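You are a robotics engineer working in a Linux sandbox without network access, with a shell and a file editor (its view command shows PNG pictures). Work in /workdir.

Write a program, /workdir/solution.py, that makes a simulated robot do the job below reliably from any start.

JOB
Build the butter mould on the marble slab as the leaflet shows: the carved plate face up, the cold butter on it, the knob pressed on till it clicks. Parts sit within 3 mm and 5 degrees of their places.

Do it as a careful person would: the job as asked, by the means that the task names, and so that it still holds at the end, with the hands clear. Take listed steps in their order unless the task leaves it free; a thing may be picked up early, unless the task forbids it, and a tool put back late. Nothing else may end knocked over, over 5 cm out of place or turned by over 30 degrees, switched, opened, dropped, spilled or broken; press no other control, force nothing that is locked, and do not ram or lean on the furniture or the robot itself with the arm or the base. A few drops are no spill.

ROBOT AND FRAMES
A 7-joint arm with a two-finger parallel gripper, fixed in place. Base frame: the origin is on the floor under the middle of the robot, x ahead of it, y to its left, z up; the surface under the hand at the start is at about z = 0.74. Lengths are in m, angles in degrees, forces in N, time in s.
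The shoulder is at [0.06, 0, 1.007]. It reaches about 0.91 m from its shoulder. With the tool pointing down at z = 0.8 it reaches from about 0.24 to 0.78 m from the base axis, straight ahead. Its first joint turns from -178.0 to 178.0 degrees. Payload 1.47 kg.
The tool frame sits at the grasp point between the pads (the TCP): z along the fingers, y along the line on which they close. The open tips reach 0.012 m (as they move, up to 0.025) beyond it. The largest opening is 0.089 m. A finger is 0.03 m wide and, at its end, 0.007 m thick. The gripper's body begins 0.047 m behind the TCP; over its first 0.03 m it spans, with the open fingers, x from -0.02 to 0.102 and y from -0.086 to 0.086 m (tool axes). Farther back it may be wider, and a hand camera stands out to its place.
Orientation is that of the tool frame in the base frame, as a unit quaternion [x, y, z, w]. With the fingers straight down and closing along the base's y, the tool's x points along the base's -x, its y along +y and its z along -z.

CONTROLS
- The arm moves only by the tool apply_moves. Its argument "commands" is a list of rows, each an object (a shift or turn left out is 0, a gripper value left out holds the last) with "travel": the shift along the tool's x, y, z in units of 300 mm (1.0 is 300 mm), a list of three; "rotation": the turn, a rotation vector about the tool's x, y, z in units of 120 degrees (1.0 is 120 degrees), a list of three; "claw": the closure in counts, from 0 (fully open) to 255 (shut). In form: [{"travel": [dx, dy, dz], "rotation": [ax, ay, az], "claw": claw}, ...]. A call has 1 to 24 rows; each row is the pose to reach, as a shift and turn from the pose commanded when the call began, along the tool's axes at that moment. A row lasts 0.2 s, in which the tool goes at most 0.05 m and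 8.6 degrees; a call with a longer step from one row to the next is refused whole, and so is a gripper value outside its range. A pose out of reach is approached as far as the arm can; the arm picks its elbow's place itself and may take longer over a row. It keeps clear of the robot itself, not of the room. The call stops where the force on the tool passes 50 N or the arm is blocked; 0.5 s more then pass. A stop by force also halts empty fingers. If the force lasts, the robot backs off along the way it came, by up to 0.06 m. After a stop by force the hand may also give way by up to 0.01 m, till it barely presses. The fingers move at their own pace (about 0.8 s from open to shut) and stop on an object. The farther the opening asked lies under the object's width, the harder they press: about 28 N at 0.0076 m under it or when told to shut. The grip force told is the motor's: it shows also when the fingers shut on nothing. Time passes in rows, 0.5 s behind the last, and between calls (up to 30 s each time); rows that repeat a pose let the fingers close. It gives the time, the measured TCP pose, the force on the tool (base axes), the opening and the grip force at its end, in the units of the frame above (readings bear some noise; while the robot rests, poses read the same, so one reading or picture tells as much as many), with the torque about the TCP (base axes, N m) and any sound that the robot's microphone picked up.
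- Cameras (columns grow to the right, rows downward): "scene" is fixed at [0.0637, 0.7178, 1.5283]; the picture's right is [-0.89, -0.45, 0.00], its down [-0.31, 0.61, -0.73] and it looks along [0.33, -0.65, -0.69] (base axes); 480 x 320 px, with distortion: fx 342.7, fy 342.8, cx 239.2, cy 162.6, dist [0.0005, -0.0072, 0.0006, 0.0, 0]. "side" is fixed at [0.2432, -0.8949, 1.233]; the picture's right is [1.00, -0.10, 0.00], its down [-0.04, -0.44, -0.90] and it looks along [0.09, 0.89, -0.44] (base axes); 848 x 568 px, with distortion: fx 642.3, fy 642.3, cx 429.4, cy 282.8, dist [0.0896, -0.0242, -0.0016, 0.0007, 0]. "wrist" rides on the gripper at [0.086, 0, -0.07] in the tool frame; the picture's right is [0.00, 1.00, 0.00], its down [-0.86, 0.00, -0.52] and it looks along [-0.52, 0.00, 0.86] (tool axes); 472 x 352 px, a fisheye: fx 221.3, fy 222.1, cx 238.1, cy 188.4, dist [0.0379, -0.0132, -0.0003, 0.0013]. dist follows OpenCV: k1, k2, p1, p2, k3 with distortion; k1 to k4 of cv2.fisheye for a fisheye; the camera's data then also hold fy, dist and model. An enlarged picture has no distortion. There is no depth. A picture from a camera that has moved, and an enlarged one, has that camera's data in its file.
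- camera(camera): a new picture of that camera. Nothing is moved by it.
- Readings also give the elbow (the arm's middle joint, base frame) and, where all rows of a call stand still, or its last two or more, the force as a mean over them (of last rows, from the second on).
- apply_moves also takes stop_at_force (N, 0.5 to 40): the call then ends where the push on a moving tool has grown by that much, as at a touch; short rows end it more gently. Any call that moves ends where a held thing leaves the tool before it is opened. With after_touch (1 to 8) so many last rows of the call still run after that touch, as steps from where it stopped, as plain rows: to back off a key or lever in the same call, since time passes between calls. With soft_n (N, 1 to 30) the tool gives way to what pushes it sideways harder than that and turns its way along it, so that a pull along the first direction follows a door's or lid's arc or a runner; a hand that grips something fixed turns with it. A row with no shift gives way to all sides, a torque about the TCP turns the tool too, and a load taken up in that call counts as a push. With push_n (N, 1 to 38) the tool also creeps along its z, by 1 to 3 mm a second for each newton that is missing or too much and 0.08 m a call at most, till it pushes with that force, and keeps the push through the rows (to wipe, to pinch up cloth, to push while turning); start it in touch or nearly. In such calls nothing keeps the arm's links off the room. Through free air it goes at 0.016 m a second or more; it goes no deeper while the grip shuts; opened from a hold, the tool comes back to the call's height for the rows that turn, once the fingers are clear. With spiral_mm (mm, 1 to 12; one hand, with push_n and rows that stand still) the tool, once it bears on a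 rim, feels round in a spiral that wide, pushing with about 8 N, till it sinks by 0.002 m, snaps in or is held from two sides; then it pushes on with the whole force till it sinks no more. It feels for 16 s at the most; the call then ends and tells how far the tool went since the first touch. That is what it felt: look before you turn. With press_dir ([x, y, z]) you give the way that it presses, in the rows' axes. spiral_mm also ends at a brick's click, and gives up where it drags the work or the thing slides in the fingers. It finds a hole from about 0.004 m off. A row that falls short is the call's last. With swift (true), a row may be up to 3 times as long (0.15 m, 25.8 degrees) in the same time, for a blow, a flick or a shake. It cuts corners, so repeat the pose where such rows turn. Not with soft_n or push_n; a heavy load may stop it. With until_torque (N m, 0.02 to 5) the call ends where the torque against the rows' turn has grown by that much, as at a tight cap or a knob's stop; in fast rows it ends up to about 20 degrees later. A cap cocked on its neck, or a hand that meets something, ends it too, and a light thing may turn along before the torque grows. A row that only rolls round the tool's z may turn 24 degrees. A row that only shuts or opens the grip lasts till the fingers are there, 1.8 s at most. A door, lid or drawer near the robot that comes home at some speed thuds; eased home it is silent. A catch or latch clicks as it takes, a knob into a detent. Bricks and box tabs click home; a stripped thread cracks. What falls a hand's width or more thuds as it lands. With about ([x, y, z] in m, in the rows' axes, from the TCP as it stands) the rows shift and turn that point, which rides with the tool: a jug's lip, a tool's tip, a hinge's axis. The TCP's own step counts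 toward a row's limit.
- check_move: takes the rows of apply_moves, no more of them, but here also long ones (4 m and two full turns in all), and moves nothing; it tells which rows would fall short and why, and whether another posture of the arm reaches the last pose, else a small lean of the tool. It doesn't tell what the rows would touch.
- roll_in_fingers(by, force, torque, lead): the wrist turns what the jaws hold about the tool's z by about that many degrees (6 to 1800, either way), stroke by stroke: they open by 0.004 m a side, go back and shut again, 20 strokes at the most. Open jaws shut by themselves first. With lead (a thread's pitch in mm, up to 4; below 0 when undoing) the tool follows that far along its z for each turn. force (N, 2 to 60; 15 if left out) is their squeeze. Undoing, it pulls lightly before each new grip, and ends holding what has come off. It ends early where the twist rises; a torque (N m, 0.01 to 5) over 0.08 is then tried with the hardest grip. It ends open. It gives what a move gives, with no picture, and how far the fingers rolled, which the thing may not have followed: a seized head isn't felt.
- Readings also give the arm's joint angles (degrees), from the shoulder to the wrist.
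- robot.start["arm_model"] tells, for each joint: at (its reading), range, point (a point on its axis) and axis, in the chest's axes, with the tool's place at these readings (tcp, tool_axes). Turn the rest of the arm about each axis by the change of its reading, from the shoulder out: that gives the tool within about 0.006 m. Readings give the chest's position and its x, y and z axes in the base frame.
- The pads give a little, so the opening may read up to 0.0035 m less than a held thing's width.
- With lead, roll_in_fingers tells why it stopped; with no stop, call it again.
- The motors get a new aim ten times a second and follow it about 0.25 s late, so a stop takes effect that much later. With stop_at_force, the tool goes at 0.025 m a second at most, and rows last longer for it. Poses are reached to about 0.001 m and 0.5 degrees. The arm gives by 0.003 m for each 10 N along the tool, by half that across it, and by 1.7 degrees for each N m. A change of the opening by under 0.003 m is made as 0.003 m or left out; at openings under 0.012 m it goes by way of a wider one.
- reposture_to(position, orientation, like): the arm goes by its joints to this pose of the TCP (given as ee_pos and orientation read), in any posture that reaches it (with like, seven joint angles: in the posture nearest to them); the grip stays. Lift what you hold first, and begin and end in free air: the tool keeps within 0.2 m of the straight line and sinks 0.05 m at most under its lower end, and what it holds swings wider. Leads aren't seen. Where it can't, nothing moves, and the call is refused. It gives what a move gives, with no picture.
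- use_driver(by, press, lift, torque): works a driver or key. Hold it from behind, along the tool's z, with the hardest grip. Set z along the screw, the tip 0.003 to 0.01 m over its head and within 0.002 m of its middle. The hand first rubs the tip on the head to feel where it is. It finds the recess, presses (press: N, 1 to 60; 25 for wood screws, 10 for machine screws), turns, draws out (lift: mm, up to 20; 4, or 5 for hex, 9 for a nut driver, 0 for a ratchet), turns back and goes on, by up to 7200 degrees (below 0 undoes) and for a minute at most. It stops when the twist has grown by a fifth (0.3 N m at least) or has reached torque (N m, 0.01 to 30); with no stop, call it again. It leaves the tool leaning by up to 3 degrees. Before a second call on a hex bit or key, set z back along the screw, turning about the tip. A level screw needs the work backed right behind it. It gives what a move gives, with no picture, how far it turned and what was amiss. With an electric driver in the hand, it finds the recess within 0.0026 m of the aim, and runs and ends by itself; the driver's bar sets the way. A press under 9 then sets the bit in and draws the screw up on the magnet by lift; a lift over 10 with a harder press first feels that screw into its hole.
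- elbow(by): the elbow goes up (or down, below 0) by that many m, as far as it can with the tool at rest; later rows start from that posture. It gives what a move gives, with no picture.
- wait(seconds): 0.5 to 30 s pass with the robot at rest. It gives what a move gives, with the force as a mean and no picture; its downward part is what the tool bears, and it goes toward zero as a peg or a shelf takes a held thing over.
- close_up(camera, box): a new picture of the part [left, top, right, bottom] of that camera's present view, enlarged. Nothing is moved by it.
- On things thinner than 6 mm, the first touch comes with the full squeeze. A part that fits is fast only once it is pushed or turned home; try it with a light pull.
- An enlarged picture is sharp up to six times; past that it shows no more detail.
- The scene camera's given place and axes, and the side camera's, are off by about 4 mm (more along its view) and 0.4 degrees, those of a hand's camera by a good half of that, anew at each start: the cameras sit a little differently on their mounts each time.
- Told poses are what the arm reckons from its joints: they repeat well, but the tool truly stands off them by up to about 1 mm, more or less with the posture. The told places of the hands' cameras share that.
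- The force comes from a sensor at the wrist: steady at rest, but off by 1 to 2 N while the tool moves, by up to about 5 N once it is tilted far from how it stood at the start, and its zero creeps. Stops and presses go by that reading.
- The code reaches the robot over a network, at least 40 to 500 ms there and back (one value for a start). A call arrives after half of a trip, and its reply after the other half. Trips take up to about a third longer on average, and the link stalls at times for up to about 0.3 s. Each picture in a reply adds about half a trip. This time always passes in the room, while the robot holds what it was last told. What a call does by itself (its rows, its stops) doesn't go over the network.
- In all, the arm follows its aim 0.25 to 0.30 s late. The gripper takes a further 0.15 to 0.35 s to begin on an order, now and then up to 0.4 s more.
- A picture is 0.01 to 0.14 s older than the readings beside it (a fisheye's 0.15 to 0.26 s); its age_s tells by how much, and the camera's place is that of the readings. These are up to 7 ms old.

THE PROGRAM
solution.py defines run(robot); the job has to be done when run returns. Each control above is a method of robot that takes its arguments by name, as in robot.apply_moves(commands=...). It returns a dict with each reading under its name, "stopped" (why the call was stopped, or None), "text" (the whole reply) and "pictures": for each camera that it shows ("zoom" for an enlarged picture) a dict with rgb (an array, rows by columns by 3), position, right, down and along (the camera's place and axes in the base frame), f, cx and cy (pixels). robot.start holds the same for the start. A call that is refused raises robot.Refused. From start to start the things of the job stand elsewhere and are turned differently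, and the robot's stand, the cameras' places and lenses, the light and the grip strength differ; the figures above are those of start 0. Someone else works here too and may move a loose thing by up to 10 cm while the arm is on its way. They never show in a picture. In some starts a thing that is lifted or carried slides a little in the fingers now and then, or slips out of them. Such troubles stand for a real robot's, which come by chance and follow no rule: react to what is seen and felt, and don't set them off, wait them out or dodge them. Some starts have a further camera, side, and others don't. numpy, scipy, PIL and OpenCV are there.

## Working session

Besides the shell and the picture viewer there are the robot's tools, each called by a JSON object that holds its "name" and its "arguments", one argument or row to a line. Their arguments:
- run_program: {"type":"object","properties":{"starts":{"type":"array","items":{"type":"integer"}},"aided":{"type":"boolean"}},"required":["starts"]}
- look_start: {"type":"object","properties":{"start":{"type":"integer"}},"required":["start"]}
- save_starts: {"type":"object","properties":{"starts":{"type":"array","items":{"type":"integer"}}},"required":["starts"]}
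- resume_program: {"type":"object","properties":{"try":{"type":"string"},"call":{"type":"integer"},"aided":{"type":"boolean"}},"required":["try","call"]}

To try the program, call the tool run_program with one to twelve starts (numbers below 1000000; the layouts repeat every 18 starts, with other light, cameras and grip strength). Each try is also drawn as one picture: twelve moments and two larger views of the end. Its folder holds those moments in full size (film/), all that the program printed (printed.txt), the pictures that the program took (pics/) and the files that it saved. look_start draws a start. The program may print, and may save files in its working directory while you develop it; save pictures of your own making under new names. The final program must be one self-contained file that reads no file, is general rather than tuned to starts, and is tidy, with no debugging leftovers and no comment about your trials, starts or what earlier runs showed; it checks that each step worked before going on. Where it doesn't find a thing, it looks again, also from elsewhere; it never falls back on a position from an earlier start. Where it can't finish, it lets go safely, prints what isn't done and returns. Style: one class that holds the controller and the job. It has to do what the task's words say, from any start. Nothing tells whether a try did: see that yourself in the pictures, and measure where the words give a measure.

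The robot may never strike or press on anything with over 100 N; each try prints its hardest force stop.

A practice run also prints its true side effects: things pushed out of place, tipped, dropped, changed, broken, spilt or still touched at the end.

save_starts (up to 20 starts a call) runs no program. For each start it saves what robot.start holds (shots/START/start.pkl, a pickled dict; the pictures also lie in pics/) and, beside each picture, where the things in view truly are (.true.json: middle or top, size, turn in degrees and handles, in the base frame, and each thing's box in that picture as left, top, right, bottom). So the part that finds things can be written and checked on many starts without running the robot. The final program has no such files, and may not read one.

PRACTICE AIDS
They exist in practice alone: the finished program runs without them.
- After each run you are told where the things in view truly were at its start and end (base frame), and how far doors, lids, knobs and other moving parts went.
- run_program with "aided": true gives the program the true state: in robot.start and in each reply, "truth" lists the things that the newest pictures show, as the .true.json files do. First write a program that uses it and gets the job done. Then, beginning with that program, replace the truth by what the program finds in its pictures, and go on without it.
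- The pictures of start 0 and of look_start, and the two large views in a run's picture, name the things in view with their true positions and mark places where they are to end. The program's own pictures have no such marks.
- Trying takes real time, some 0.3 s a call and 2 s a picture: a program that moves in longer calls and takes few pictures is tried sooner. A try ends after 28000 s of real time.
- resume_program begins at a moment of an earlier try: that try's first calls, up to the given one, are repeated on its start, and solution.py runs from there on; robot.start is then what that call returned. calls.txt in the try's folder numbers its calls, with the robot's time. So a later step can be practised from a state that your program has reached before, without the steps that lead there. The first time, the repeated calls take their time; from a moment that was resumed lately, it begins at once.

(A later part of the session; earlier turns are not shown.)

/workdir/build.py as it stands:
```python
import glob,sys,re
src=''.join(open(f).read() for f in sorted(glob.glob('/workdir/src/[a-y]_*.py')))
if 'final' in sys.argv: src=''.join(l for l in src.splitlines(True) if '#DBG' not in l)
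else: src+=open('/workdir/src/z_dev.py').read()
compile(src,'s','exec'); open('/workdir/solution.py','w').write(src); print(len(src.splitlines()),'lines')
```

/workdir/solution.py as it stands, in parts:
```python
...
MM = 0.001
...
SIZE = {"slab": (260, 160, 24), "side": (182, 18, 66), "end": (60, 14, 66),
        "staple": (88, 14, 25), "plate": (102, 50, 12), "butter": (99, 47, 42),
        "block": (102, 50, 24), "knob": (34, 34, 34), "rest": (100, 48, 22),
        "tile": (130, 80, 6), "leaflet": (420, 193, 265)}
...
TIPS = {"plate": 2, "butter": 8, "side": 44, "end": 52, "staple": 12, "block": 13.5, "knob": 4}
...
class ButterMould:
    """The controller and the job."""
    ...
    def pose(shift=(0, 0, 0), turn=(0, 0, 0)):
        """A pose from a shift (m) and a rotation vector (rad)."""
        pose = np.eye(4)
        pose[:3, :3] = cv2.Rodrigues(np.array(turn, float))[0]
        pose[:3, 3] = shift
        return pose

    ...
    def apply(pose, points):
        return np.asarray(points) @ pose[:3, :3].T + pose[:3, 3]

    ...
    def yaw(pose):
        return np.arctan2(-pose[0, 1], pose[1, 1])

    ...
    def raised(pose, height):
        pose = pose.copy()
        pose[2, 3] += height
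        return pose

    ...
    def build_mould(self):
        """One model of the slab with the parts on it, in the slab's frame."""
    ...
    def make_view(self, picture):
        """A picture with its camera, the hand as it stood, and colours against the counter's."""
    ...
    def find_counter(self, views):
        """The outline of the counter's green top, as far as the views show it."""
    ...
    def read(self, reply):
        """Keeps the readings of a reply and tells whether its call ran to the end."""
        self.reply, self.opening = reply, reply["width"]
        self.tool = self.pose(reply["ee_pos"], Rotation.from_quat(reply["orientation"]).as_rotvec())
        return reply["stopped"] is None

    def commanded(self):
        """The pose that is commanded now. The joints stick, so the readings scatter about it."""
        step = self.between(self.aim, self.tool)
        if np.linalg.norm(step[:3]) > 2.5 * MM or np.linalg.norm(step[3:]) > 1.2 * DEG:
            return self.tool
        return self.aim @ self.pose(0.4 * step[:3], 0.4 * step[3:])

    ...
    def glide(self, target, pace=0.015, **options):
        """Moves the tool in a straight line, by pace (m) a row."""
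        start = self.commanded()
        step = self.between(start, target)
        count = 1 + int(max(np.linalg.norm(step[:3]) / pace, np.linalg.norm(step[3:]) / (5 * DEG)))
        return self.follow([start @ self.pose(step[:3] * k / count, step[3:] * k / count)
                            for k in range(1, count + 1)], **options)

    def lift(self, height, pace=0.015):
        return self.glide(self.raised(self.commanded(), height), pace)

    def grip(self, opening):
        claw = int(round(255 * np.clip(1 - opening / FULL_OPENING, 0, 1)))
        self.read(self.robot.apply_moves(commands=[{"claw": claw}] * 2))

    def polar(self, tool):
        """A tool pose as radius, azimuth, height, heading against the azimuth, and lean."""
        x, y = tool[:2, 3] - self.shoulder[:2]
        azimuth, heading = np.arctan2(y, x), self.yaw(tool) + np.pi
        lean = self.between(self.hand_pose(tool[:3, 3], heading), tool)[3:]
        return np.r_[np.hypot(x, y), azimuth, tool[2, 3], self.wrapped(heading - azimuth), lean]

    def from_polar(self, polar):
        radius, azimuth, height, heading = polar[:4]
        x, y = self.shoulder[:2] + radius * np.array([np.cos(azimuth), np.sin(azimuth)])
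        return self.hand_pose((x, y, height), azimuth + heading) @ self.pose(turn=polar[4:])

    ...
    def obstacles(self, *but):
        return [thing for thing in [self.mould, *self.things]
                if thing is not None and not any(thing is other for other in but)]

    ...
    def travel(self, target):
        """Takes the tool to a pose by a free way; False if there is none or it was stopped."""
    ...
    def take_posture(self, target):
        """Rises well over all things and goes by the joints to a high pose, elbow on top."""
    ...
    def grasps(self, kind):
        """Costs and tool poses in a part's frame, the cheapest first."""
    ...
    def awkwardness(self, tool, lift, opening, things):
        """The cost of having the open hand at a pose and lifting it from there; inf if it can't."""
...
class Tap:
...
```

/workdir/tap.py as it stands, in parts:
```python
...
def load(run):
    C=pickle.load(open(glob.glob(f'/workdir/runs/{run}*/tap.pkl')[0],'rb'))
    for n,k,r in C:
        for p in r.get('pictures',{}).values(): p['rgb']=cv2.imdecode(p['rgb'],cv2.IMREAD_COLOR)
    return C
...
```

View /workdir/v/a.png

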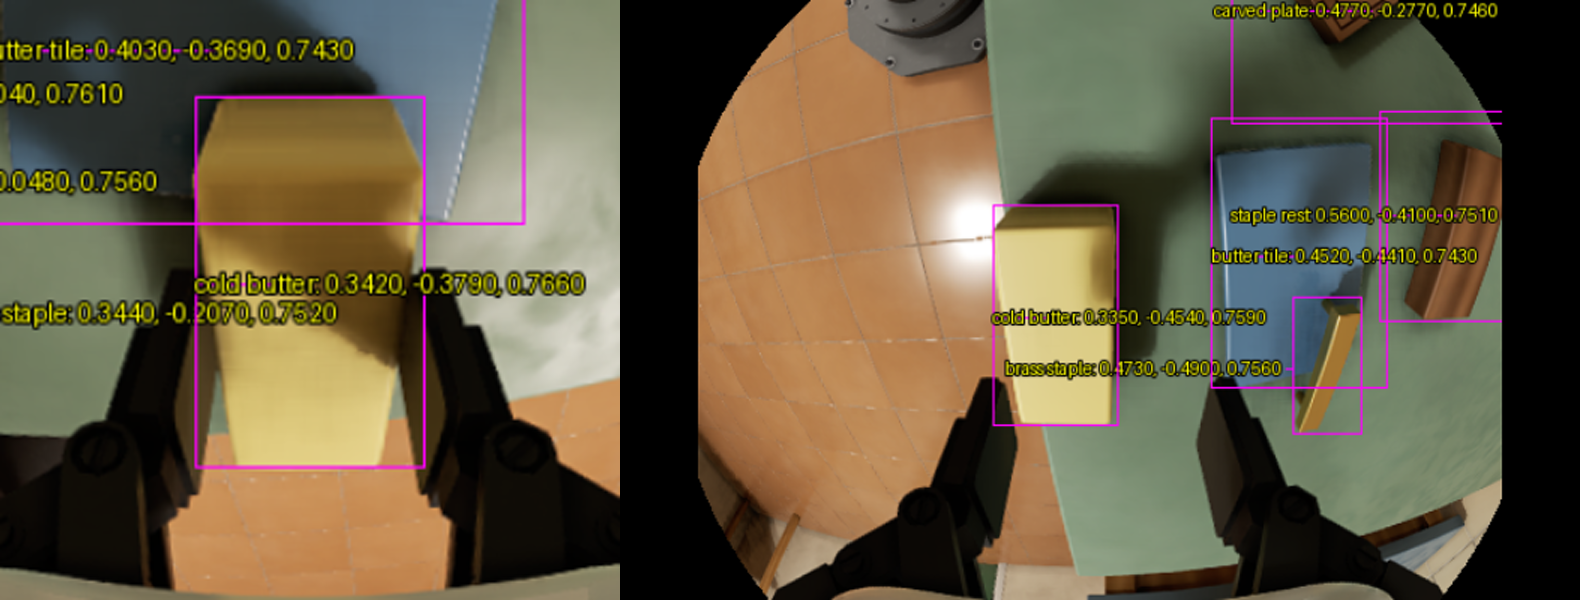

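```bash
cd /workdir && cat > exp_head.py <<'E'
NAME={'marble slab':'slab','grooved side':'side','end board':'end','brass staple':'staple','carved plate':'plate','cold butter':'butter','pressing block':'block','wooden knob':'knob','leaflet':'leaflet','butter tile':'tile','staple rest':'rest'}
def tp(b,t):
    k=NAME[t['name']]; yaw=t['yaw']+(90 if k in('end','staple') else 0)
    return SimpleNamespace(kind=k,t=t,pose=b.pose([*t['centre'][:2],t['centre'][2]-t['size'][2]/2],[0,0,np.radians(yaw)]))
def setup(robot):
    tap=Tap(robot); b=ButterMould(tap)
    b.counter=b.find_counter([b.make_view(p) for p in robot.start['pictures'].values()])
    az=b.polar([tp(b,t) for t in robot.start['truth'] if 'slab' in t['name']][0].pose)[1]
    b.take_posture(b.from_polar([.3,az,1.1,0,0,0,0]))
    T=[tp(b,t) for t in tap.camera(camera='wrist')['truth']]
    for t in robot.start['truth']:
        if not any(np.linalg.norm(np.array(t['centre'])-x.t['centre'])<.01 for x in T): T.append(tp(b,t))
    b.things=T; b.build_mould()
    return tap,b
def now(b,kind,p):
    c=[tp(b,t) for t in b.reply.get('truth',[]) if NAME[t['name']]==kind]
    return min(c,key=lambda x:np.linalg.norm(x.pose[:3,3]-p)) if c else None
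def goto(tap,b,part,margin=.016):
    k=part.kind; w=SIZE[k][1]*MM
    G=next(g for c,g in b.grasps(k) if b.awkwardness(part.pose@g,.09,w+margin,b.obstacles(part))<3)
    b.grip(w+margin); b.travel(b.raised(part.pose@G,.07))
    b.reply={**b.reply,'truth':tap.camera(camera='wrist')['truth']}
    part.pose=now(b,k,part.pose[:3,3]).pose; b.glide(b.raised(part.pose@G,.07))
    b.glide(part.pose@G,.01,stop_at_force=5)
    return G
E
cat > exp3.py <<'E'
def run(robot):
    out=open('log.txt','w'); tap,b=setup(robot)
    try:
        part=[t for t in b.things if t.kind=='butter'][0]; goto(tap,b,part)
        fast=int(abs(robot.start['ee_pos'][0])*1e4)%2
        print('fast',fast,'tilt',part.t['tilt'],file=out)
        for w in (46,45.5,45,44.5,44,44,44,43.5,43,42.5,42,41.5,41,40,39,45,44):
            b.grip(.065 if fast else .0495); line=f"{w} from {b.opening/MM:.1f}:"; t=b.reply['t']
            b.grip(w*MM); line+=f" {b.opening/MM:.1f} {b.reply['finger_force']} dt {b.reply['t']-t:.1f} {(b.reply['stopped'] or '')[8:30]}"
            b.read(tap.wait(seconds=1)); line+=f" | {b.opening/MM:.1f} {b.reply['finger_force']}"
            print(line,file=out)
        b.grip(.065); b.lift(.07)
    except Exception:
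        print(traceback.format_exc(),file=out)
    out.close(); pickle.dump(tap.calls, open("tap.pkl", "wb"))
E
python3 build.py && cat exp_head.py exp3.py >> solution.py
```

```text
1190 lines
```

{"name": "run_program", "arguments": {
  "starts": [57,59,60,58],
  "aided": true
}}

```text
start 57: the program ran to its end; ended at 110 s after 61 calls; force stops 0; side effects: none; picture: runs/016_start57/film.png
truly, at the start (base frame, m): marble slab middle [0.446, 0.06, 0.761], turned 176.0 degrees; grooved side middle [0.332, 0.28, 0.773], turned 81.0 degrees; end board middle [0.563, 0.309, 0.773], turned -70.0 degrees; brass staple middle [0.411, -0.171, 0.752], turned -59.0 degrees; grooved side middle [0.577, 0.403, 0.773], turned 175.0 degrees; end board middle [0.458, 0.203, 0.773], turned -70.0 degrees; brass staple middle [0.343, -0.388, 0.756], turned -105.0 degrees; carved plate middle [0.31, -0.125, 0.746], turned 89.0 degrees; cold butter middle [0.669, -0.318, 0.761], turned 86.0 degrees; pressing block middle [0.538, -0.347, 0.756], turned 101.0 degrees; wooden knob middle [0.278, -0.237, 0.757], turned 69.0 degrees; leaflet middle [0.768, 0.017, 0.873], turned -77.0 degrees
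truly, at the end (base frame, m): marble slab middle [0.446, 0.06, 0.761], turned 176.0 degrees; grooved side middle [0.332, 0.28, 0.773], turned 81.0 degrees; end board middle [0.563, 0.309, 0.773], turned -70.0 degrees; brass staple middle [0.411, -0.171, 0.752], turned -59.0 degrees; grooved side middle [0.577, 0.403, 0.773], turned 175.0 degrees; end board middle [0.458, 0.203, 0.773], turned -70.0 degrees; brass staple middle [0.343, -0.388, 0.756], turned -105.0 degrees; carved plate middle [0.31, -0.125, 0.746], turned 89.0 degrees; cold butter middle [0.668, -0.317, 0.761], turned 86.0 degrees; pressing block middle [0.538, -0.347, 0.756], turned 101.0 degrees; wooden knob middle [0.278, -0.237, 0.757], turned 69.0 degrees; staple rest middle [0.46, -0.36, 0.751], turned -90.0 degrees; butter tile middle [0.358, -0.404, 0.743], turned -93.0 degrees; leaflet middle [0.768, 0.017, 0.873], turned -77.0 degrees

start 59: the program ran to its end; ended at 116 s after 61 calls; force stops 0; side effects: none; picture: runs/016_start59/film.png
truly, at the start (base frame, m): marble slab middle [0.55, 0.002, 0.761], turned -111.0 degrees; grooved side middle [0.367, 0.014, 0.773], turned 97.0 degrees; end board middle [0.589, 0.299, 0.773], turned -83.0 degrees; brass staple middle [0.473, -0.49, 0.756], turned -175.0 degrees; grooved side middle [0.431, 0.216, 0.773], turned 20.0 degrees; end board middle [0.591, 0.194, 0.773], turned -101.0 degrees; brass staple middle [0.676, -0.298, 0.752], turned 99.0 degrees; carved plate middle [0.477, -0.278, 0.746], turned 41.0 degrees; cold butter middle [0.351, -0.453, 0.761], turned 88.0 degrees; pressing block middle [0.756, -0.376, 0.756], turned -178.0 degrees; wooden knob middle [0.607, -0.202, 0.757], turned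 -143.0 degrees; butter tile middle [0.452, -0.441, 0.743], turned -81.0 degrees; staple rest middle [0.56, -0.41, 0.751], turned -90.0 degrees
truly, at the end (base frame, m): marble slab middle [0.55, 0.002, 0.761], turned -111.0 degrees; grooved side middle [0.367, 0.014, 0.773], turned 97.0 degrees; end board middle [0.589, 0.299, 0.773], turned -83.0 degrees; brass staple middle [0.473, -0.49, 0.756], turned -175.0 degrees; grooved side middle [0.431, 0.216, 0.773], turned 20.0 degrees; end board middle [0.591, 0.194, 0.773], turned -101.0 degrees; brass staple middle [0.676, -0.298, 0.752], turned 99.0 degrees; carved plate middle [0.477, -0.278, 0.746], turned 41.0 degrees; cold butter middle [0.351, -0.453, 0.761], turned 88.0 degrees; pressing block middle [0.756, -0.376, 0.756], turned -178.0 degrees; wooden knob middle [0.607, -0.202, 0.757], turned -143.0 degrees; butter tile middle [0.452, -0.441, 0.743], turned -81.0 degrees; staple rest middle [0.56, -0.41, 0.751], turned -90.0 degrees

start 60: the program ran to its end; ended at 105 s after 62 calls; force stops 0; side effects: none; picture: runs/016_start60/film.png
truly, at the start (base frame, m): marble slab middle [0.514, -0.004, 0.761], turned 90.0 degrees; grooved side middle [0.547, 0.339, 0.773], turned 180.0 degrees; end board middle [0.475, 0.24, 0.773], turned -111.0 degrees; brass staple middle [0.344, -0.207, 0.752], turned 105.0 degrees; grooved side middle [0.342, 0.189, 0.773], turned 103.0 degrees; end board middle [0.467, 0.187, 0.773], turned -93.0 degrees; brass staple middle [0.637, -0.311, 0.752], turned 113.0 degrees; carved plate middle [0.525, -0.252, 0.746], turned -178.0 degrees; cold butter middle [0.35, -0.38, 0.766], turned 173.0 degrees; pressing block middle [0.36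, -0.048, 0.756], turned -131.0 degrees; wooden knob middle [0.66, -0.14, 0.757], turned -30.0 degrees; butter tile middle [0.403, -0.369, 0.743], turned -103.0 degrees; staple rest middle [0.51, -0.41, 0.751], turned -90.0 degrees
truly, at the end (base frame, m): marble slab middle [0.514, -0.004, 0.761], turned 90.0 degrees; grooved side middle [0.547, 0.339, 0.773], turned 180.0 degrees; end board middle [0.475, 0.24, 0.773], turned -111.0 degrees; brass staple middle [0.344, -0.207, 0.752], turned 105.0 degrees; grooved side middle [0.342, 0.189, 0.773], turned 103.0 degrees; end board middle [0.467, 0.187, 0.773], turned -93.0 degrees; brass staple middle [0.637, -0.311, 0.752], turned 113.0 degrees; carved plate middle [0.525, -0.252, 0.746], turned -178.0 degrees; cold butter middle [0.351, -0.38, 0.766], turned 173.0 degrees; pressing block middle [0.36, -0.048, 0.756], turned -131.0 degrees; wooden knob middle [0.66, -0.14, 0.757], turned -30.0 degrees; butter tile middle [0.403, -0.369, 0.743], turned -103.0 degrees; staple rest middle [0.51, -0.41, 0.751], turned -90.0 degrees

start 58: the program ran to its end; ended at 119 s after 62 calls; force stops 0; side effects: none; picture: runs/016_start58/film.png
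truly, at the start (base frame, m): marble slab middle [0.463, 0.092, 0.761], turned -16.0 degrees; grooved side middle [0.426, 0.353, 0.773], turned -86.0 degrees; end board middle [0.63, 0.251, 0.773], turned -61.0 degrees; brass staple middle [0.642, -0.114, 0.752], turned -3.0 degrees; grooved side middle [0.338, 0.326, 0.773], turned -107.0 degrees; end board middle [0.51, 0.297, 0.773], turned -102.0 degrees; brass staple middle [0.552, -0.426, 0.752], turned -61.0 degrees; carved plate middle [0.393, -0.115, 0.746], turned -62.0 degrees; cold butter middle [0.3, -0.355, 0.765], turned 92.0 degrees; pressing block middle [0.517, -0.16, 0.756], turned -40.0 degrees; wooden knob middle [0.687, -0.345, 0.757], turned 109.0 degrees; leaflet middle [0.791, -0.035, 0.873], turned -89.0 degrees
truly, at the end (base frame, m): marble slab middle [0.463, 0.092, 0.761], turned -16.0 degrees; grooved side middle [0.426, 0.353, 0.773], turned -86.0 degrees; end board middle [0.63, 0.251, 0.773], turned -61.0 degrees; brass staple middle [0.642, -0.114, 0.752], turned -3.0 degrees; grooved side middle [0.338, 0.326, 0.773], turned -107.0 degrees; end board middle [0.51, 0.297, 0.773], turned -102.0 degrees; brass staple middle [0.552, -0.426, 0.752], turned -61.0 degrees; carved plate middle [0.393, -0.115, 0.746], turned -62.0 degrees; cold butter middle [0.301, -0.362, 0.765], turned 92.0 degrees; pressing block middle [0.517, -0.16, 0.756], turned -40.0 degrees; wooden knob middle [0.687, -0.345, 0.757], turned 109.0 degrees; butter tile middle [0.355, -0.315, 0.743], turned -85.0 degrees; staple rest middle [0.51, -0.31, 0.751], turned -90.0 degrees
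```

```bash
cd /workdir && paste runs/016_start57/log.txt runs/016_start59/log.txt | column -t -s$'\t'; paste runs/016_start60/log.txt runs/016_start58/log.txt | column -t -s$'\t'
```

```text
bash: column: command not found
bash: column: command not found
```

```bash
cd /workdir && paste runs/016_start57/log.txt runs/016_start59/log.txt ; paste runs/016_start60/log.txt runs/016_start58/log.txt
```

```text
fast 0 tilt 0	fast 1 tilt 0
46 from 50.0: 46.4 1.5 dt 1.3  | 46.4 1.1	46 from 66.1: 46.4 1.6 dt 1.9  | 46.4 1.1
45.5 from 49.2: 46.0 1.9 dt 1.8  | 46.0 1.5	45.5 from 64.2: 46.0 1.3 dt 1.9  | 46.0 1.6
45 from 50.0: 45.6 1.8 dt 1.4  | 46.0 1.7	45 from 65.0: 45.6 2.1 dt 1.6  | 45.6 2.2
44.5 from 49.6: 45.6 2.1 dt 1.6  | 45.6 2.1	44.5 from 65.0: 44.8 4.2 dt 1.9  | 44.8 4.2
44 from 49.6: 45.2 3.6 dt 1.6  | 45.2 3.9	44 from 65.0: 45.2 4.0 dt 1.7  | 45.2 4.2
44 from 49.2: 45.2 3.5 dt 1.6  | 45.2 3.2	44 from 65.4: 44.8 5.0 dt 1.7  | 44.8 4.8
44 from 49.2: 44.8 4.0 dt 1.8  | 44.8 5.1	44 from 65.0: 45.2 3.8 dt 1.6  | 45.2 3.5
43.5 from 49.6: 45.2 3.6 dt 1.8  | 45.2 4.0	43.5 from 65.4: 44.8 4.8 dt 1.9  | 44.8 4.4
43 from 49.2: 44.4 7.1 dt 2.1  | 44.4 5.9	43 from 65.0: 44.5 7.3 dt 2.5  | 44.5 6.8
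42.5 from 49.2: 44.8 6.0 dt 1.7  | 44.8 5.6	42.5 from 65.4: 44.5 7.8 dt 2.5  | 44.5 7.0
42 from 49.6: 44.4 6.7 dt 1.7  | 44.4 6.9	42 from 65.4: 44.1 9.5 dt 2.4  | 44.1 8.8
41.5 from 49.2: 44.0 7.7 dt 2.2  | 44.0 8.3	41.5 from 65.0: 43.7 10.7 dt 1.9  | 43.7 10.8
41 from 50.0: 44.0 9.8 dt 2.2  | 44.0 9.4	41 from 64.2: 43.3 7.3 dt 2.7  | 43.3 7.3
40 from 49.6: 43.6 12.3 dt 2.2  | 43.6 12.4	40 from 65.4: 42.9 12.5 dt 1.9  | 42.9 12.2
39 from 49.2: 43.2 14.0 dt 2.1  | 43.2 14.1	39 from 64.2: 42.2 12.4 dt 1.8  | 42.2 12.9
45 from 49.6: 45.6 2.0 dt 1.4  | 45.6 2.2	45 from 65.0: 44.8 0.9 dt 1.7  | 44.8 0.8
44 from 49.6: 44.8 3.1 dt 1.6  | 44.8 4.0	44 from 65.0: 44.5 1.1 dt 1.9  | 44.5 1.3
fast 0 tilt 6	fast 0 tilt 9
46 from 50.0: 46.5 1.2 dt 1.2  | 46.5 0.8	46 from 43.6: 46.8 4.6 dt 1.4  | 46.8 4.9
45.5 from 49.3: 46.0 1.7 dt 1.2  | 46.0 1.5	45.5 from 50.0: 47.5 4.6 dt 2.5  | 47.2 4.4
45 from 50.0: 45.5 2.4 dt 1.5  | 45.5 1.4	45 from 48.4: 47.2 4.7 dt 1.5  | 47.2 5.0
44.5 from 49.5: 45.5 2.0 dt 1.8  | 45.5 2.8	44.5 from 50.0: 46.4 6.9 dt 2.2  | 46.4 7.1
44 from 49.5: 45.2 4.0 dt 1.6  | 45.2 4.3	44 from 49.1: 45.5 5.8 dt 2.3  | 45.5 6.2
44 from 49.3: 45.2 3.2 dt 1.6  | 45.2 3.3	44 from 49.7: 46.4 6.8 dt 1.8  | 46.4 6.8
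44 from 49.3: 45.5 2.6 dt 1.5  | 45.5 3.6	44 from 49.1: 46.1 7.2 dt 1.7  | 46.1 7.6
43.5 from 49.3: 45.2 4.5 dt 1.5  | 45.2 4.5	43.5 from 50.0: 46.1 7.3 dt 2.2  | 46.1 7.4
43 from 50.0: 44.7 5.3 dt 1.4  | 44.7 4.8	43 from 50.0: 45.5 9.5 dt 2.2  | 45.2 8.9
42.5 from 49.5: 44.7 5.3 dt 1.5  | 44.7 5.2	42.5 from 49.1: 44.8 9.0 dt 2.1  | 44.8 8.9
42 from 49.5: 44.5 7.2 dt 1.6  | 44.5 7.4	42 from 49.7: 44.8 10.2 dt 2.2  | 44.8 9.8
41.5 from 49.3: 44.0 8.1 dt 2.0  | 44.0 8.0	41.5 from 49.7: 43.6 6.6 dt 2.5  | 43.6 6.6
41 from 48.8: 44.0 8.7 dt 1.5  | 44.0 8.3	41 from 49.1: 42.8 7.4 dt 2.2  | 42.8 6.6
40 from 50.0: 44.0 10.5 dt 1.5  | 44.0 10.1	40 from 49.7: 42.5 8.4 dt 2.2  | 42.5 8.8
39 from 49.5: 43.2 12.8 dt 1.6  | 43.2 12.4	39 from 49.1: 41.9 11.0 dt 2.4  | 41.9 10.8
45 from 49.3: 45.5 1.5 dt 1.5  | 45.5 2.0	45 from 50.0: 46.4 4.6 dt 1.7  | 46.4 4.5
44 from 49.5: 45.2 3.5 dt 1.4  | 45.2 3.4	44 from 49.1: 46.1 6.2 dt 1.7  | 46.1 5.8
```

```bash
cd /workdir && cat > exp4.py <<'E'
def run(robot):
    out=open('log.txt','w'); tap,b=setup(robot)
    try:
        part=[t for t in b.things if t.kind=='butter'][0]; G=goto(tap,b,part,.02); base=b.tool
        cen=lambda: np.array(now(b,'butter',b.tool[:3,3]).t['centre'])
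        st=lambda: f"{b.opening/MM:.1f}/{b.reply['finger_force']:.1f}"
        for n in range(24):
            b.grip(.0495); b.grip(.0425); line=f"{n} t={b.reply['t']:.0f} {st()}"; base=b.commanded(); rel0=cen()-b.tool[:3,3]; ok=True; ev=False
            H=(.02,.05)[n%2]
            for name,tg in(('up',b.raised(base,H)),('out',b.raised(base,H)@b.pose((.03,0,0))),('back',b.raised(base,H)),('down',b.raised(base,.001))):
                t=b.reply['t']; ok=b.glide(tg,.005); rel=cen()-b.tool[:3,3]
                if np.abs(rel-rel0).max()>.0017 or not ok:
                    ev=True; line+=f" | H{H} {name} dt{b.reply['t']-t:.1f} {((rel-rel0)*1000).round()} {st()} F{b.reply['contact_force']} {(b.reply['stopped'] or '')[8:30]} {'THUD' if 'thud' in b.reply['text'] else ''}"; break
            print(line,file=out,flush=True) if ev else print(st(),end=' ',file=out)
            if ev:
                b.read(tap.wait(seconds=1)); print('    after',st(),cen(),now(b,'butter',b.tool[:3,3]).t['tilt'],file=out)
                b.grip(.066); b.lift(.05); part.pose=now(b,'butter',b.tool[:3,3]).pose
                if now(b,'butter',b.tool[:3,3]).t['tilt']>12: break
                goto(tap,b,part,.02)
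            else: b.grip(.055)
        b.grip(.065); b.lift(.07)
    except Exception:
        print(traceback.format_exc(),file=out)
    out.close(); pickle.dump(tap.calls, open("tap.pkl", "wb"))
E
python3 build.py && cat exp_head.py exp4.py >> solution.py; python3 - <<'E'
import pickle,glob,json
for i in range(18):
    f=glob.glob(f'/workdir/shots/{i}/pics/*scene*.true.json')+glob.glob(f'/workdir/shots/{i}/*scene*.true.json')
    T=json.load(open(f[0])); T=T if isinstance(T,list) else T.get('things',T)
    print(i,[t['tilt'] for t in T if 'cold' in t['name']],end=' ')
E
```

```text
1190 lines
0 [5] 1 [0] 2 [6] 3 [0] 4 [9] 5 [0] 6 [6] 7 [8] 8 [0] 9 [4] 10 [0] 11 [0] 12 [7] 13 [6] 14 [0] 15 [6] 16 [6] 17 [6] 
```

{"name": "run_program", "arguments": {
  "starts": [59,60,54,55],
  "aided": true
}}

```text
start 59: the program ran to its end; ended at 390 s after 182 calls; force stops 0; side effects: none; picture: runs/017_start59/film.png
truly, at the start (base frame, m): marble slab middle [0.55, 0.002, 0.761], turned -111.0 degrees; grooved side middle [0.367, 0.014, 0.773], turned 97.0 degrees; end board middle [0.589, 0.299, 0.773], turned -83.0 degrees; brass staple middle [0.473, -0.49, 0.756], turned -175.0 degrees; grooved side middle [0.431, 0.216, 0.773], turned 20.0 degrees; end board middle [0.591, 0.194, 0.773], turned -101.0 degrees; brass staple middle [0.676, -0.298, 0.752], turned 99.0 degrees; carved plate middle [0.477, -0.278, 0.746], turned 41.0 degrees; cold butter middle [0.351, -0.453, 0.761], turned 88.0 degrees; pressing block middle [0.756, -0.376, 0.756], turned -178.0 degrees; wooden knob middle [0.607, -0.202, 0.757], turned -143.0 degrees; butter tile middle [0.452, -0.441, 0.743], turned -81.0 degrees; staple rest middle [0.56, -0.41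, 0.751], turned -90.0 degrees
truly, at the end (base frame, m): marble slab middle [0.55, 0.002, 0.761], turned -111.0 degrees; grooved side middle [0.367, 0.014, 0.773], turned 97.0 degrees; end board middle [0.589, 0.299, 0.773], turned -83.0 degrees; brass staple middle [0.473, -0.49, 0.756], turned -175.0 degrees; grooved side middle [0.431, 0.216, 0.773], turned 20.0 degrees; end board middle [0.591, 0.194, 0.773], turned -101.0 degrees; brass staple middle [0.676, -0.298, 0.752], turned 99.0 degrees; carved plate middle [0.477, -0.278, 0.746], turned 41.0 degrees; cold butter middle [0.35, -0.455, 0.761], turned 88.0 degrees; pressing block middle [0.756, -0.376, 0.756], turned -178.0 degrees; wooden knob middle [0.607, -0.202, 0.757], turned -143.0 degrees; butter tile middle [0.452, -0.441, 0.743], turned -81.0 degrees; staple rest middle [0.56, -0.41, 0.751], turned -90.0 degrees

start 60: the program ran to its end; ended at 375 s after 189 calls; force stops 0; side effects: none; picture: runs/017_start60/film.png
truly, at the start (base frame, m): marble slab middle [0.514, -0.004, 0.761], turned 90.0 degrees; grooved side middle [0.547, 0.339, 0.773], turned 180.0 degrees; end board middle [0.475, 0.24, 0.773], turned -111.0 degrees; brass staple middle [0.344, -0.207, 0.752], turned 105.0 degrees; grooved side middle [0.342, 0.189, 0.773], turned 103.0 degrees; end board middle [0.467, 0.187, 0.773], turned -93.0 degrees; brass staple middle [0.637, -0.311, 0.752], turned 113.0 degrees; carved plate middle [0.525, -0.252, 0.746], turned -178.0 degrees; cold butter middle [0.35, -0.38, 0.766], turned 173.0 degrees; pressing block middle [0.36, -0.048, 0.756], turned -131.0 degrees; wooden knob middle [0.66, -0.14, 0.757], turned -30.0 degrees; butter tile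 middle [0.403, -0.369, 0.743], turned -103.0 degrees; staple rest middle [0.51, -0.41, 0.751], turned -90.0 degrees
truly, at the end (base frame, m): marble slab middle [0.514, -0.004, 0.761], turned 90.0 degrees; grooved side middle [0.547, 0.339, 0.773], turned 180.0 degrees; end board middle [0.475, 0.24, 0.773], turned -111.0 degrees; brass staple middle [0.344, -0.207, 0.752], turned 105.0 degrees; grooved side middle [0.342, 0.189, 0.773], turned 103.0 degrees; end board middle [0.467, 0.187, 0.773], turned -93.0 degrees; brass staple middle [0.637, -0.311, 0.752], turned 113.0 degrees; carved plate middle [0.525, -0.252, 0.746], turned -178.0 degrees; cold butter middle [0.34, -0.355, 0.765], turned -161.0 degrees; pressing block middle [0.36, -0.048, 0.756], turned -131.0 degrees; wooden knob middle [0.66, -0.14, 0.757], turned -30.0 degrees; butter tile middle [0.403, -0.369, 0.743], turned -103.0 degrees; staple rest middle [0.51, -0.41, 0.751], turned -90.0 degrees

start 54: the program ran to its end; ended at 362 s after 190 calls; force stops 0; side effects: none; picture: runs/017_start54/film.png
truly, at the start (base frame, m): marble slab middle [0.471, 0.11, 0.761], turned 80.0 degrees; grooved side middle [0.311, 0.238, 0.773], turned 108.0 degrees; end board middle [0.624, 0.295, 0.773], turned -79.0 degrees; brass staple middle [0.555, -0.272, 0.752], turned -127.0 degrees; grooved side middle [0.519, 0.47, 0.773], turned 9.0 degrees; end board middle [0.543, 0.371, 0.773], turned -54.0 degrees; brass staple middle [0.287, -0.132, 0.752], turned -89.0 degrees; carved plate middle [0.505, -0.133, 0.746], turned 128.0 degrees; cold butter middle [0.342, -0.405, 0.765], turned 58.0 degrees; pressing block middle [0.304, 0.046, 0.756], turned -73.0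 degrees; wooden knob middle [0.279, -0.06, 0.757], turned -127.0 degrees; staple rest middle [0.46, -0.26, 0.751], turned -90.0 degrees; butter tile middle [0.335, -0.32, 0.743], turned -86.0 degrees; leaflet middle [0.708, 0.039, 0.873], turned -84.0 degrees
truly, at the end (base frame, m): marble slab middle [0.471, 0.11, 0.761], turned 80.0 degrees; grooved side middle [0.311, 0.238, 0.773], turned 108.0 degrees; end board middle [0.624, 0.295, 0.773], turned -79.0 degrees; brass staple middle [0.555, -0.272, 0.752], turned -127.0 degrees; grooved side middle [0.519, 0.47, 0.773], turned 9.0 degrees; end board middle [0.543, 0.371, 0.773], turned -54.0 degrees; brass staple middle [0.287, -0.132, 0.752], turned -89.0 degrees; carved plate middle [0.505, -0.133, 0.746], turned 128.0 degrees; cold butter middle [0.341, -0.404, 0.765], turned 58.0 degrees; pressing block middle [0.304, 0.046, 0.756], turned -73.0 degrees; wooden knob middle [0.279, -0.06, 0.757], turned -127.0 degrees; butter tile middle [0.335, -0.319, 0.743], turned -86.0 degrees; staple rest middle [0.46, -0.26, 0.751], turned -90.0 degrees

start 55: the program ran to its end; ended at 331 s after 179 calls; force stops 0; side effects: none; picture: runs/017_start55/film.png
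truly, at the start (base frame, m): marble slab middle [0.253, 0.358, 0.761], turned 126.0 degrees; grooved side middle [0.009, 0.518, 0.773], turned -60.0 degrees; end board middle [0.118, 0.72, 0.773], turned -6.0 degrees; brass staple middle [0.41, 0.435, 0.752], turned 176.0 degrees; grooved side middle [0.231, 0.617, 0.773], turned -137.0 degrees; end board middle [0.089, 0.644, 0.773], turned -58.0 degrees; brass staple middle [0.661, 0.308, 0.752], turned 57.0 degrees; carved plate middle [0.382, 0.118, 0.746], turned 142.0 degrees; cold butter middle [0.553, 0.098, 0.767], turned -150.0 degrees; pressing block middle [0.34, 0.573, 0.756], turned 114.0 degrees; wooden knob middle [0.512, 0.388, 0.757], turned -157.0 degrees
truly, at the end (base frame, m): marble slab middle [0.253, 0.358, 0.761], turned 126.0 degrees; grooved side middle [0.009, 0.518, 0.773], turned -60.0 degrees; end board middle [0.118, 0.72, 0.773], turned -6.0 degrees; brass staple middle [0.41, 0.435, 0.752], turned 176.0 degrees; grooved side middle [0.231, 0.617, 0.773], turned -137.0 degrees; end board middle [0.089, 0.644, 0.773], turned -58.0 degrees; brass staple middle [0.661, 0.308, 0.752], turned 57.0 degrees; carved plate middle [0.382, 0.118, 0.746], turned 142.0 degrees; cold butter middle [0.554, 0.098, 0.767], turned -150.0 degrees; pressing block middle [0.34, 0.573, 0.756], turned 114.0 degrees; wooden knob middle [0.512, 0.388, 0.757], turned -157.0 degrees; butter tile middle [0.53, 0.124, 0.743], turned -57.0 degrees; staple rest middle [0.58, 0.212, 0.751], turned -45.0 degrees
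```

```bash
cd /workdir && for s in 59 60 54 55; do echo "== $s"; cat runs/017_start$s/log.txt; done
```

```text
== 59
44.1/7.7 44.5/6.2 44.5/7.4 3 t=66 44.5/7.4 | H0.05 up dt3.3 [ 1.  1. -5.] 44.1/7.5 F[0.1, 0.1, -2.0]  
    after 44.1/7.4 [ 0.351 -0.453  0.806] 0
44.5/6.3 44.5/7.5 44.1/7.8 44.5/7.3 44.1/7.3 44.5/7.7 44.1/7.2 44.1/7.3 44.5/7.5 44.1/7.4 44.1/7.2 44.1/7.7 44.5/7.3 44.5/6.8 44.1/7.5 44.5/6.5 44.5/7.8 44.5/7.5 44.1/8.2 44.5/7.6 == 60
44.7/4.7 44.7/6.0 44.7/5.7 44.7/5.5 44.7/5.4 44.7/5.3 44.5/5.4 7 t=120 44.7/5.5 | H0.05 back dt2.4 [ 0. -0. -5.] 44.5/5.2 F[0.1, -0.1, -1.7]  
    after 44.5/5.1 [ 0.348 -0.379  0.811] 6
44.7/5.8 44.7/5.2 44.5/5.1 44.7/5.1 44.7/5.3 44.7/5.5 44.7/5.5 44.7/5.2 44.7/5.8 44.7/5.5 44.7/5.6 44.7/5.4 44.7/6.1 21 t=328 44.7/5.6 | H0.05 up dt2.0 [  0.  -0. -32.] 42.8/0.0 F[0.7, 0.6, -0.1] in row 8: the held thi 
    after 42.8/0.0 [ 0.34  -0.356  0.765] 4
44.7/4.9 44.7/5.3 == 54
44.4/6.8 44.4/6.2 44.8/5.1 44.4/6.7 44.8/5.3 5 t=88 45.1/8.0 | H0.05 down dt2.9 [-0.  0. -3.] 44.8/7.0 F[-0.9, -0.1, 4.6]  
    after 44.8/6.5 [ 0.342 -0.405  0.766] 4
44.8/5.5 44.8/5.6 44.4/6.3 44.4/5.9 44.4/6.0 44.4/6.5 44.8/5.6 44.4/6.4 44.8/5.9 44.4/6.1 44.8/5.5 44.4/7.3 44.8/5.8 19 t=290 44.8/7.2 | H0.05 up dt1.8 [  0.   1. -31.] 42.7/0.0 F[-0.2, 0.0, 0.4] in row 7: the held thi 
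    after 42.7/0.1 [ 0.341 -0.405  0.765] 5
44.4/6.0 44.4/6.0 44.8/5.3 44.4/6.5 == 55
44.4/6.4 44.4/5.9 44.4/5.8 44.4/5.6 44.4/5.5 44.4/5.8 44.4/5.2 44.4/5.9 44.4/5.4 44.4/5.3 44.4/5.1 44.4/5.6 44.4/5.5 44.4/5.2 44.4/5.4 44.4/5.5 44.4/5.4 44.4/5.7 44.4/5.4 44.4/5.6 44.4/5.1 44.4/5.6 44.4/5.5 44.4/5.4 
```

```bash
cd /workdir && cat > exp5.py <<'E'
def run(robot):
    out=open('log.txt','w'); tap,b=setup(robot); TIPS.update(side=47,end=40,staple=11,block=13,knob=4,plate=2)
    try:
        for part in [t for k in('staple','side','knob','end','block','plate')*3 for t in b.things if t.kind==k]:
            k=part.kind; w=SIZE[k][1]*MM
            if part.t['tilt']>3: continue
            try: G=goto(tap,b,part,.014)
            except Exception: continue
            if now(b,k,part.pose[:3,3]).t['tilt']>3: b.lift(.08); continue
            b.grip(w-.0032); part.t=now(b,k,part.pose[:3,3]).t
            cen=lambda n:np.array(n.t['centre'])
            rel0=cen(part)-b.tool[:3,3]; line=f"{k:6s} t={b.reply['t']:.0f} F={b.reply['finger_force']:.0f}"
            base=b.commanded(); P=b.polar(b.raised(base,.04)); Q=P.copy(); Q[0]+=.03*np.sign(.5-P[0])
            for name,tg,pace in(('up',b.from_polar(P),.01),('out',b.from_polar(Q),.004),('back',b.from_polar(P),.004),('d1',b.raised(base,.001),.01)):
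                ok=b.glide(tg,pace); n=now(b,k,b.tool[:3,3]); rel=cen(n)-b.tool[:3,3]
                if np.abs(rel-rel0).max()>.0017 or not ok: line+=f" | {name} {((rel-rel0)*1000).round()} tilt {n.t['tilt']}"; rel0=rel
                if not ok:
                    line+=f" STOP {b.reply['stopped'][8:30]} h={(b.tool-base)[2,3]*1000:.0f}"
                    b.read(tap.wait(seconds=2)); n=now(b,k,b.tool[:3,3]); line+=f" -> {(b.apply(b.pose(turn=(0,0,-b.yaw(base))),cen(n)-part.t['centre'])*1000).round()} tilt {n.t['tilt']} dyaw {n.t['yaw']-part.t['yaw']}"
                    if b.opening<w-.002: part.pose=n.pose; part.t=n.t; break
            print(line,file=out,flush=True) if '|' in line else print(k[:2],end=' ',file=out)
            b.grip(w+.014); b.lift(.07)
    except Exception:
        print(traceback.format_exc(),file=out)
    out.close(); pickle.dump(tap.calls, open("tap.pkl", "wb"))
E
python3 build.py && cat exp_head.py exp5.py >> solution.py
```

```text
1190 lines
```

{"name": "run_program", "arguments": {
  "starts": [2,54,55,58,59,60],
  "aided": true
}}

```text
start 2: the program ran to its end; ended at 643 s after 338 calls; force stops 0; side effects: none; picture: runs/018_start2/film.png
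truly, at the start (base frame, m): marble slab middle [0.529, -0.078, 0.761], turned 1.0 degrees; grooved side middle [0.486, 0.152, 0.773], turned 48.0 degrees; end board middle [0.599, 0.105, 0.773], turned -93.0 degrees; brass staple middle [0.551, -0.228, 0.752], turned 72.0 degrees; grooved side middle [0.439, 0.324, 0.773], turned 134.0 degrees; end board middle [0.575, 0.029, 0.773], turned -85.0 degrees; brass staple middle [0.654, -0.346, 0.752], turned -125.0 degrees; carved plate middle [0.445, -0.333, 0.746], turned 30.0 degrees; cold butter middle [0.411, -0.55, 0.766], turned 46.0 degrees; pressing block middle [0.544, -0.338, 0.756], turned -89.0 degrees; wooden knob middle [0.363, -0.231, 0.757], turned 168.0 degrees; leaflet middle [0.846, -0.01, 0.873], turned -83.0 degrees
truly, at the end (base frame, m): marble slab middle [0.529, -0.078, 0.761], turned 1.0 degrees; grooved side middle [0.486, 0.153, 0.773], turned 48.0 degrees; end board middle [0.599, 0.106, 0.773], turned -93.0 degrees; brass staple middle [0.551, -0.229, 0.752], turned 72.0 degrees; grooved side middle [0.439, 0.324, 0.773], turned 134.0 degrees; end board middle [0.575, 0.028, 0.773], turned -85.0 degrees; brass staple middle [0.654, -0.345, 0.752], turned -125.0 degrees; carved plate middle [0.446, -0.333, 0.746], turned 30.0 degrees; cold butter middle [0.411, -0.55, 0.766], turned 46.0 degrees; pressing block middle [0.544, -0.338, 0.756], turned -89.0 degrees; wooden knob middle [0.362, -0.231, 0.757], turned 165.0 degrees; butter tile middle [0.426, -0.478, 0.743], turned -87.0 degrees; staple rest middle [0.56, -0.46, 0.751], turned -90.0 degrees

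start 54: the program ran to its end; ended at 572 s after 287 calls; force stops 0; side effects: none; picture: runs/018_start54/film.png
truly, at the start (base frame, m): marble slab middle [0.471, 0.11, 0.761], turned 80.0 degrees; grooved side middle [0.311, 0.238, 0.773], turned 108.0 degrees; end board middle [0.624, 0.295, 0.773], turned -79.0 degrees; brass staple middle [0.555, -0.272, 0.752], turned -127.0 degrees; grooved side middle [0.519, 0.47, 0.773], turned 9.0 degrees; end board middle [0.543, 0.371, 0.773], turned -54.0 degrees; brass staple middle [0.287, -0.132, 0.752], turned -89.0 degrees; carved plate middle [0.505, -0.133, 0.746], turned 128.0 degrees; cold butter middle [0.342, -0.405, 0.765], turned 58.0 degrees; pressing block middle [0.304, 0.046, 0.756], turned -73.0 degrees; wooden knob middle [0.279, -0.06, 0.757], turned -127.0 degrees; staple rest middle [0.46, -0.26, 0.751], turned -90.0 degrees; butter tile middle [0.335, -0.32, 0.743], turned -86.0 degrees; leaflet middle [0.708, 0.039, 0.873], turned -84.0 degrees
truly, at the end (base frame, m): marble slab middle [0.471, 0.11, 0.761], turned 80.0 degrees; grooved side middle [0.371, 0.277, 0.762], turned 99.0 degrees; end board middle [0.624, 0.295, 0.773], turned -79.0 degrees; brass staple middle [0.554, -0.272, 0.752], turned -127.0 degrees; grooved side middle [0.518, 0.469, 0.773], turned 8.0 degrees; end board middle [0.544, 0.372, 0.773], turned -53.0 degrees; brass staple middle [0.285, -0.132, 0.752], turned -89.0 degrees; carved plate middle [0.505, -0.133, 0.746], turned 128.0 degrees; cold butter middle [0.342, -0.405, 0.765], turned 58.0 degrees; pressing block middle [0.306, 0.046, 0.756], turned -73.0 degrees; wooden knob middle [0.279, -0.06, 0.757], turned -127.0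 degrees; staple rest middle [0.46, -0.26, 0.751], turned -90.0 degrees; leaflet middle [0.708, 0.039, 0.873], turned -84.0 degrees; butter tile middle [0.335, -0.32, 0.743], turned -86.0 degrees

start 55: the program ran to its end; ended at 656 s after 331 calls; force stops 0; side effects: none; picture: runs/018_start55/film.png
truly, at the start (base frame, m): marble slab middle [0.253, 0.358, 0.761], turned 126.0 degrees; grooved side middle [0.009, 0.518, 0.773], turned -60.0 degrees; end board middle [0.118, 0.72, 0.773], turned -6.0 degrees; brass staple middle [0.41, 0.435, 0.752], turned 176.0 degrees; grooved side middle [0.231, 0.617, 0.773], turned -137.0 degrees; end board middle [0.089, 0.644, 0.773], turned -58.0 degrees; brass staple middle [0.661, 0.308, 0.752], turned 57.0 degrees; carved plate middle [0.382, 0.118, 0.746], turned 142.0 degrees; cold butter middle [0.553, 0.098, 0.767], turned -150.0 degrees; pressing block middle [0.34, 0.573, 0.756], turned 114.0 degrees; wooden knob middle [0.512, 0.388, 0.757], turned -157.0 degrees
truly, at the end (base frame, m): marble slab middle [0.253, 0.358, 0.761], turned 126.0 degrees; grooved side middle [0.008, 0.519, 0.773], turned -60.0 degrees; end board middle [0.118, 0.72, 0.773], turned -6.0 degrees; brass staple middle [0.474, 0.479, 0.752], turned -26.0 degrees; grooved side middle [0.23, 0.616, 0.773], turned -137.0 degrees; end board middle [0.089, 0.639, 0.773], turned -62.0 degrees; brass staple middle [0.66, 0.306, 0.752], turned 57.0 degrees; carved plate middle [0.381, 0.118, 0.746], turned 142.0 degrees; cold butter middle [0.553, 0.098, 0.767], turned -150.0 degrees; pressing block middle [0.339, 0.572, 0.756], turned 114.0 degrees; wooden knob middle [0.511, 0.387, 0.757], turned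 -158.0 degrees; butter tile middle [0.53, 0.124, 0.743], turned -57.0 degrees; staple rest middle [0.58, 0.212, 0.751], turned -45.0 degrees

start 58: the program ran to its end; ended at 760 s after 340 calls; force stops 0; side effects: none; picture: runs/018_start58/film.png
truly, at the start (base frame, m): marble slab middle [0.463, 0.092, 0.761], turned -16.0 degrees; grooved side middle [0.426, 0.353, 0.773], turned -86.0 degrees; end board middle [0.63, 0.251, 0.773], turned -61.0 degrees; brass staple middle [0.642, -0.114, 0.752], turned -3.0 degrees; grooved side middle [0.338, 0.326, 0.773], turned -107.0 degrees; end board middle [0.51, 0.297, 0.773], turned -102.0 degrees; brass staple middle [0.552, -0.426, 0.752], turned -61.0 degrees; carved plate middle [0.393, -0.115, 0.746], turned -62.0 degrees; cold butter middle [0.3, -0.355, 0.765], turned 92.0 degrees; pressing block middle [0.517, -0.16, 0.756], turned -40.0 degrees; wooden knob middle [0.687, -0.345, 0.757], turned 109.0 degrees; leaflet middle [0.791, -0.035, 0.873], turned -89.0 degrees
truly, at the end (base frame, m): marble slab middle [0.463, 0.092, 0.761], turned -16.0 degrees; grooved side middle [0.414, 0.346, 0.773], turned -86.0 degrees; end board middle [0.631, 0.251, 0.773], turned -61.0 degrees; brass staple middle [0.642, -0.114, 0.752], turned -3.0 degrees; grooved side middle [0.339, 0.325, 0.773], turned -107.0 degrees; end board middle [0.51, 0.297, 0.773], turned -103.0 degrees; brass staple middle [0.553, -0.426, 0.752], turned -61.0 degrees; carved plate middle [0.393, -0.115, 0.746], turned -62.0 degrees; cold butter middle [0.3, -0.355, 0.765], turned 92.0 degrees; pressing block middle [0.517, -0.158, 0.756], turned -40.0 degrees; wooden knob middle [0.687, -0.342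, 0.757], turned 110.0 degrees; butter tile middle [0.352, -0.315, 0.743], turned -86.0 degrees; staple rest middle [0.51, -0.31, 0.751], turned -90.0 degrees; leaflet middle [0.791, -0.035, 0.873], turned -89.0 degrees

start 59: the program ran to its end; ended at 713 s after 314 calls; force stops 0; side effects: none; picture: runs/018_start59/film.png
truly, at the start (base frame, m): marble slab middle [0.55, 0.002, 0.761], turned -111.0 degrees; grooved side middle [0.367, 0.014, 0.773], turned 97.0 degrees; end board middle [0.589, 0.299, 0.773], turned -83.0 degrees; brass staple middle [0.473, -0.49, 0.756], turned -175.0 degrees; grooved side middle [0.431, 0.216, 0.773], turned 20.0 degrees; end board middle [0.591, 0.194, 0.773], turned -101.0 degrees; brass staple middle [0.676, -0.298, 0.752], turned 99.0 degrees; carved plate middle [0.477, -0.278, 0.746], turned 41.0 degrees; cold butter middle [0.351, -0.453, 0.761], turned 88.0 degrees; pressing block middle [0.756, -0.376, 0.756], turned -178.0 degrees; wooden knob middle [0.607, -0.202, 0.757], turned -143.0 degrees; butter tile middle [0.452, -0.441, 0.743], turned -81.0 degrees; staple rest middle [0.56, -0.41, 0.751], turned -90.0 degrees
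truly, at the end (base frame, m): marble slab middle [0.55, 0.002, 0.761], turned -111.0 degrees; grooved side middle [0.368, 0.014, 0.773], turned 97.0 degrees; end board middle [0.589, 0.3, 0.773], turned -83.0 degrees; brass staple middle [0.473, -0.49, 0.756], turned -175.0 degrees; grooved side middle [0.43, 0.218, 0.773], turned 20.0 degrees; end board middle [0.591, 0.196, 0.773], turned -101.0 degrees; brass staple middle [0.677, -0.297, 0.752], turned 99.0 degrees; carved plate middle [0.477, -0.278, 0.746], turned 41.0 degrees; cold butter middle [0.351, -0.453, 0.761], turned 88.0 degrees; pressing block middle [0.756, -0.373, 0.756], turned -178.0 degrees; wooden knob middle [0.606, -0.201, 0.757], turned -144.0 degrees; staple rest middle [0.56, -0.41, 0.751], turned -90.0 degrees; butter tile middle [0.452, -0.441, 0.743], turned -81.0 degrees; leaflet middle [0.871, -0.103, 0.873], turned -86.0 degrees

start 60: the program ran to its end; ended at 697 s after 340 calls; force stops 0; side effects: none; picture: runs/018_start60/film.png
truly, at the start (base frame, m): marble slab middle [0.514, -0.004, 0.761], turned 90.0 degrees; grooved side middle [0.547, 0.339, 0.773], turned 180.0 degrees; end board middle [0.475, 0.24, 0.773], turned -111.0 degrees; brass staple middle [0.344, -0.207, 0.752], turned 105.0 degrees; grooved side middle [0.342, 0.189, 0.773], turned 103.0 degrees; end board middle [0.467, 0.187, 0.773], turned -93.0 degrees; brass staple middle [0.637, -0.311, 0.752], turned 113.0 degrees; carved plate middle [0.525, -0.252, 0.746], turned -178.0 degrees; cold butter middle [0.35, -0.38, 0.766], turned 173.0 degrees; pressing block middle [0.36, -0.048, 0.756], turned -131.0 degrees; wooden knob middle [0.66, -0.14, 0.757], turned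 -30.0 degrees; butter tile middle [0.403, -0.369, 0.743], turned -103.0 degrees; staple rest middle [0.51, -0.41, 0.751], turned -90.0 degrees
truly, at the end (base frame, m): marble slab middle [0.514, -0.004, 0.761], turned 90.0 degrees; grooved side middle [0.547, 0.341, 0.773], turned -180.0 degrees; end board middle [0.476, 0.24, 0.773], turned -111.0 degrees; brass staple middle [0.344, -0.207, 0.752], turned 105.0 degrees; grooved side middle [0.342, 0.19, 0.773], turned 103.0 degrees; end board middle [0.466, 0.188, 0.773], turned -93.0 degrees; brass staple middle [0.636, -0.308, 0.752], turned 113.0 degrees; carved plate middle [0.525, -0.251, 0.746], turned -178.0 degrees; cold butter middle [0.35, -0.38, 0.766], turned 173.0 degrees; pressing block middle [0.363, -0.046, 0.756], turned -132.0 degrees; wooden knob middle [0.661, -0.138, 0.757], turned -30.0 degrees; staple rest middle [0.51, -0.41, 0.751], turned -90.0 degrees; butter tile middle [0.403, -0.369, 0.743], turned -103.0 degrees; leaflet middle [0.825, -0.074, 0.873], turned -95.0 degrees
```

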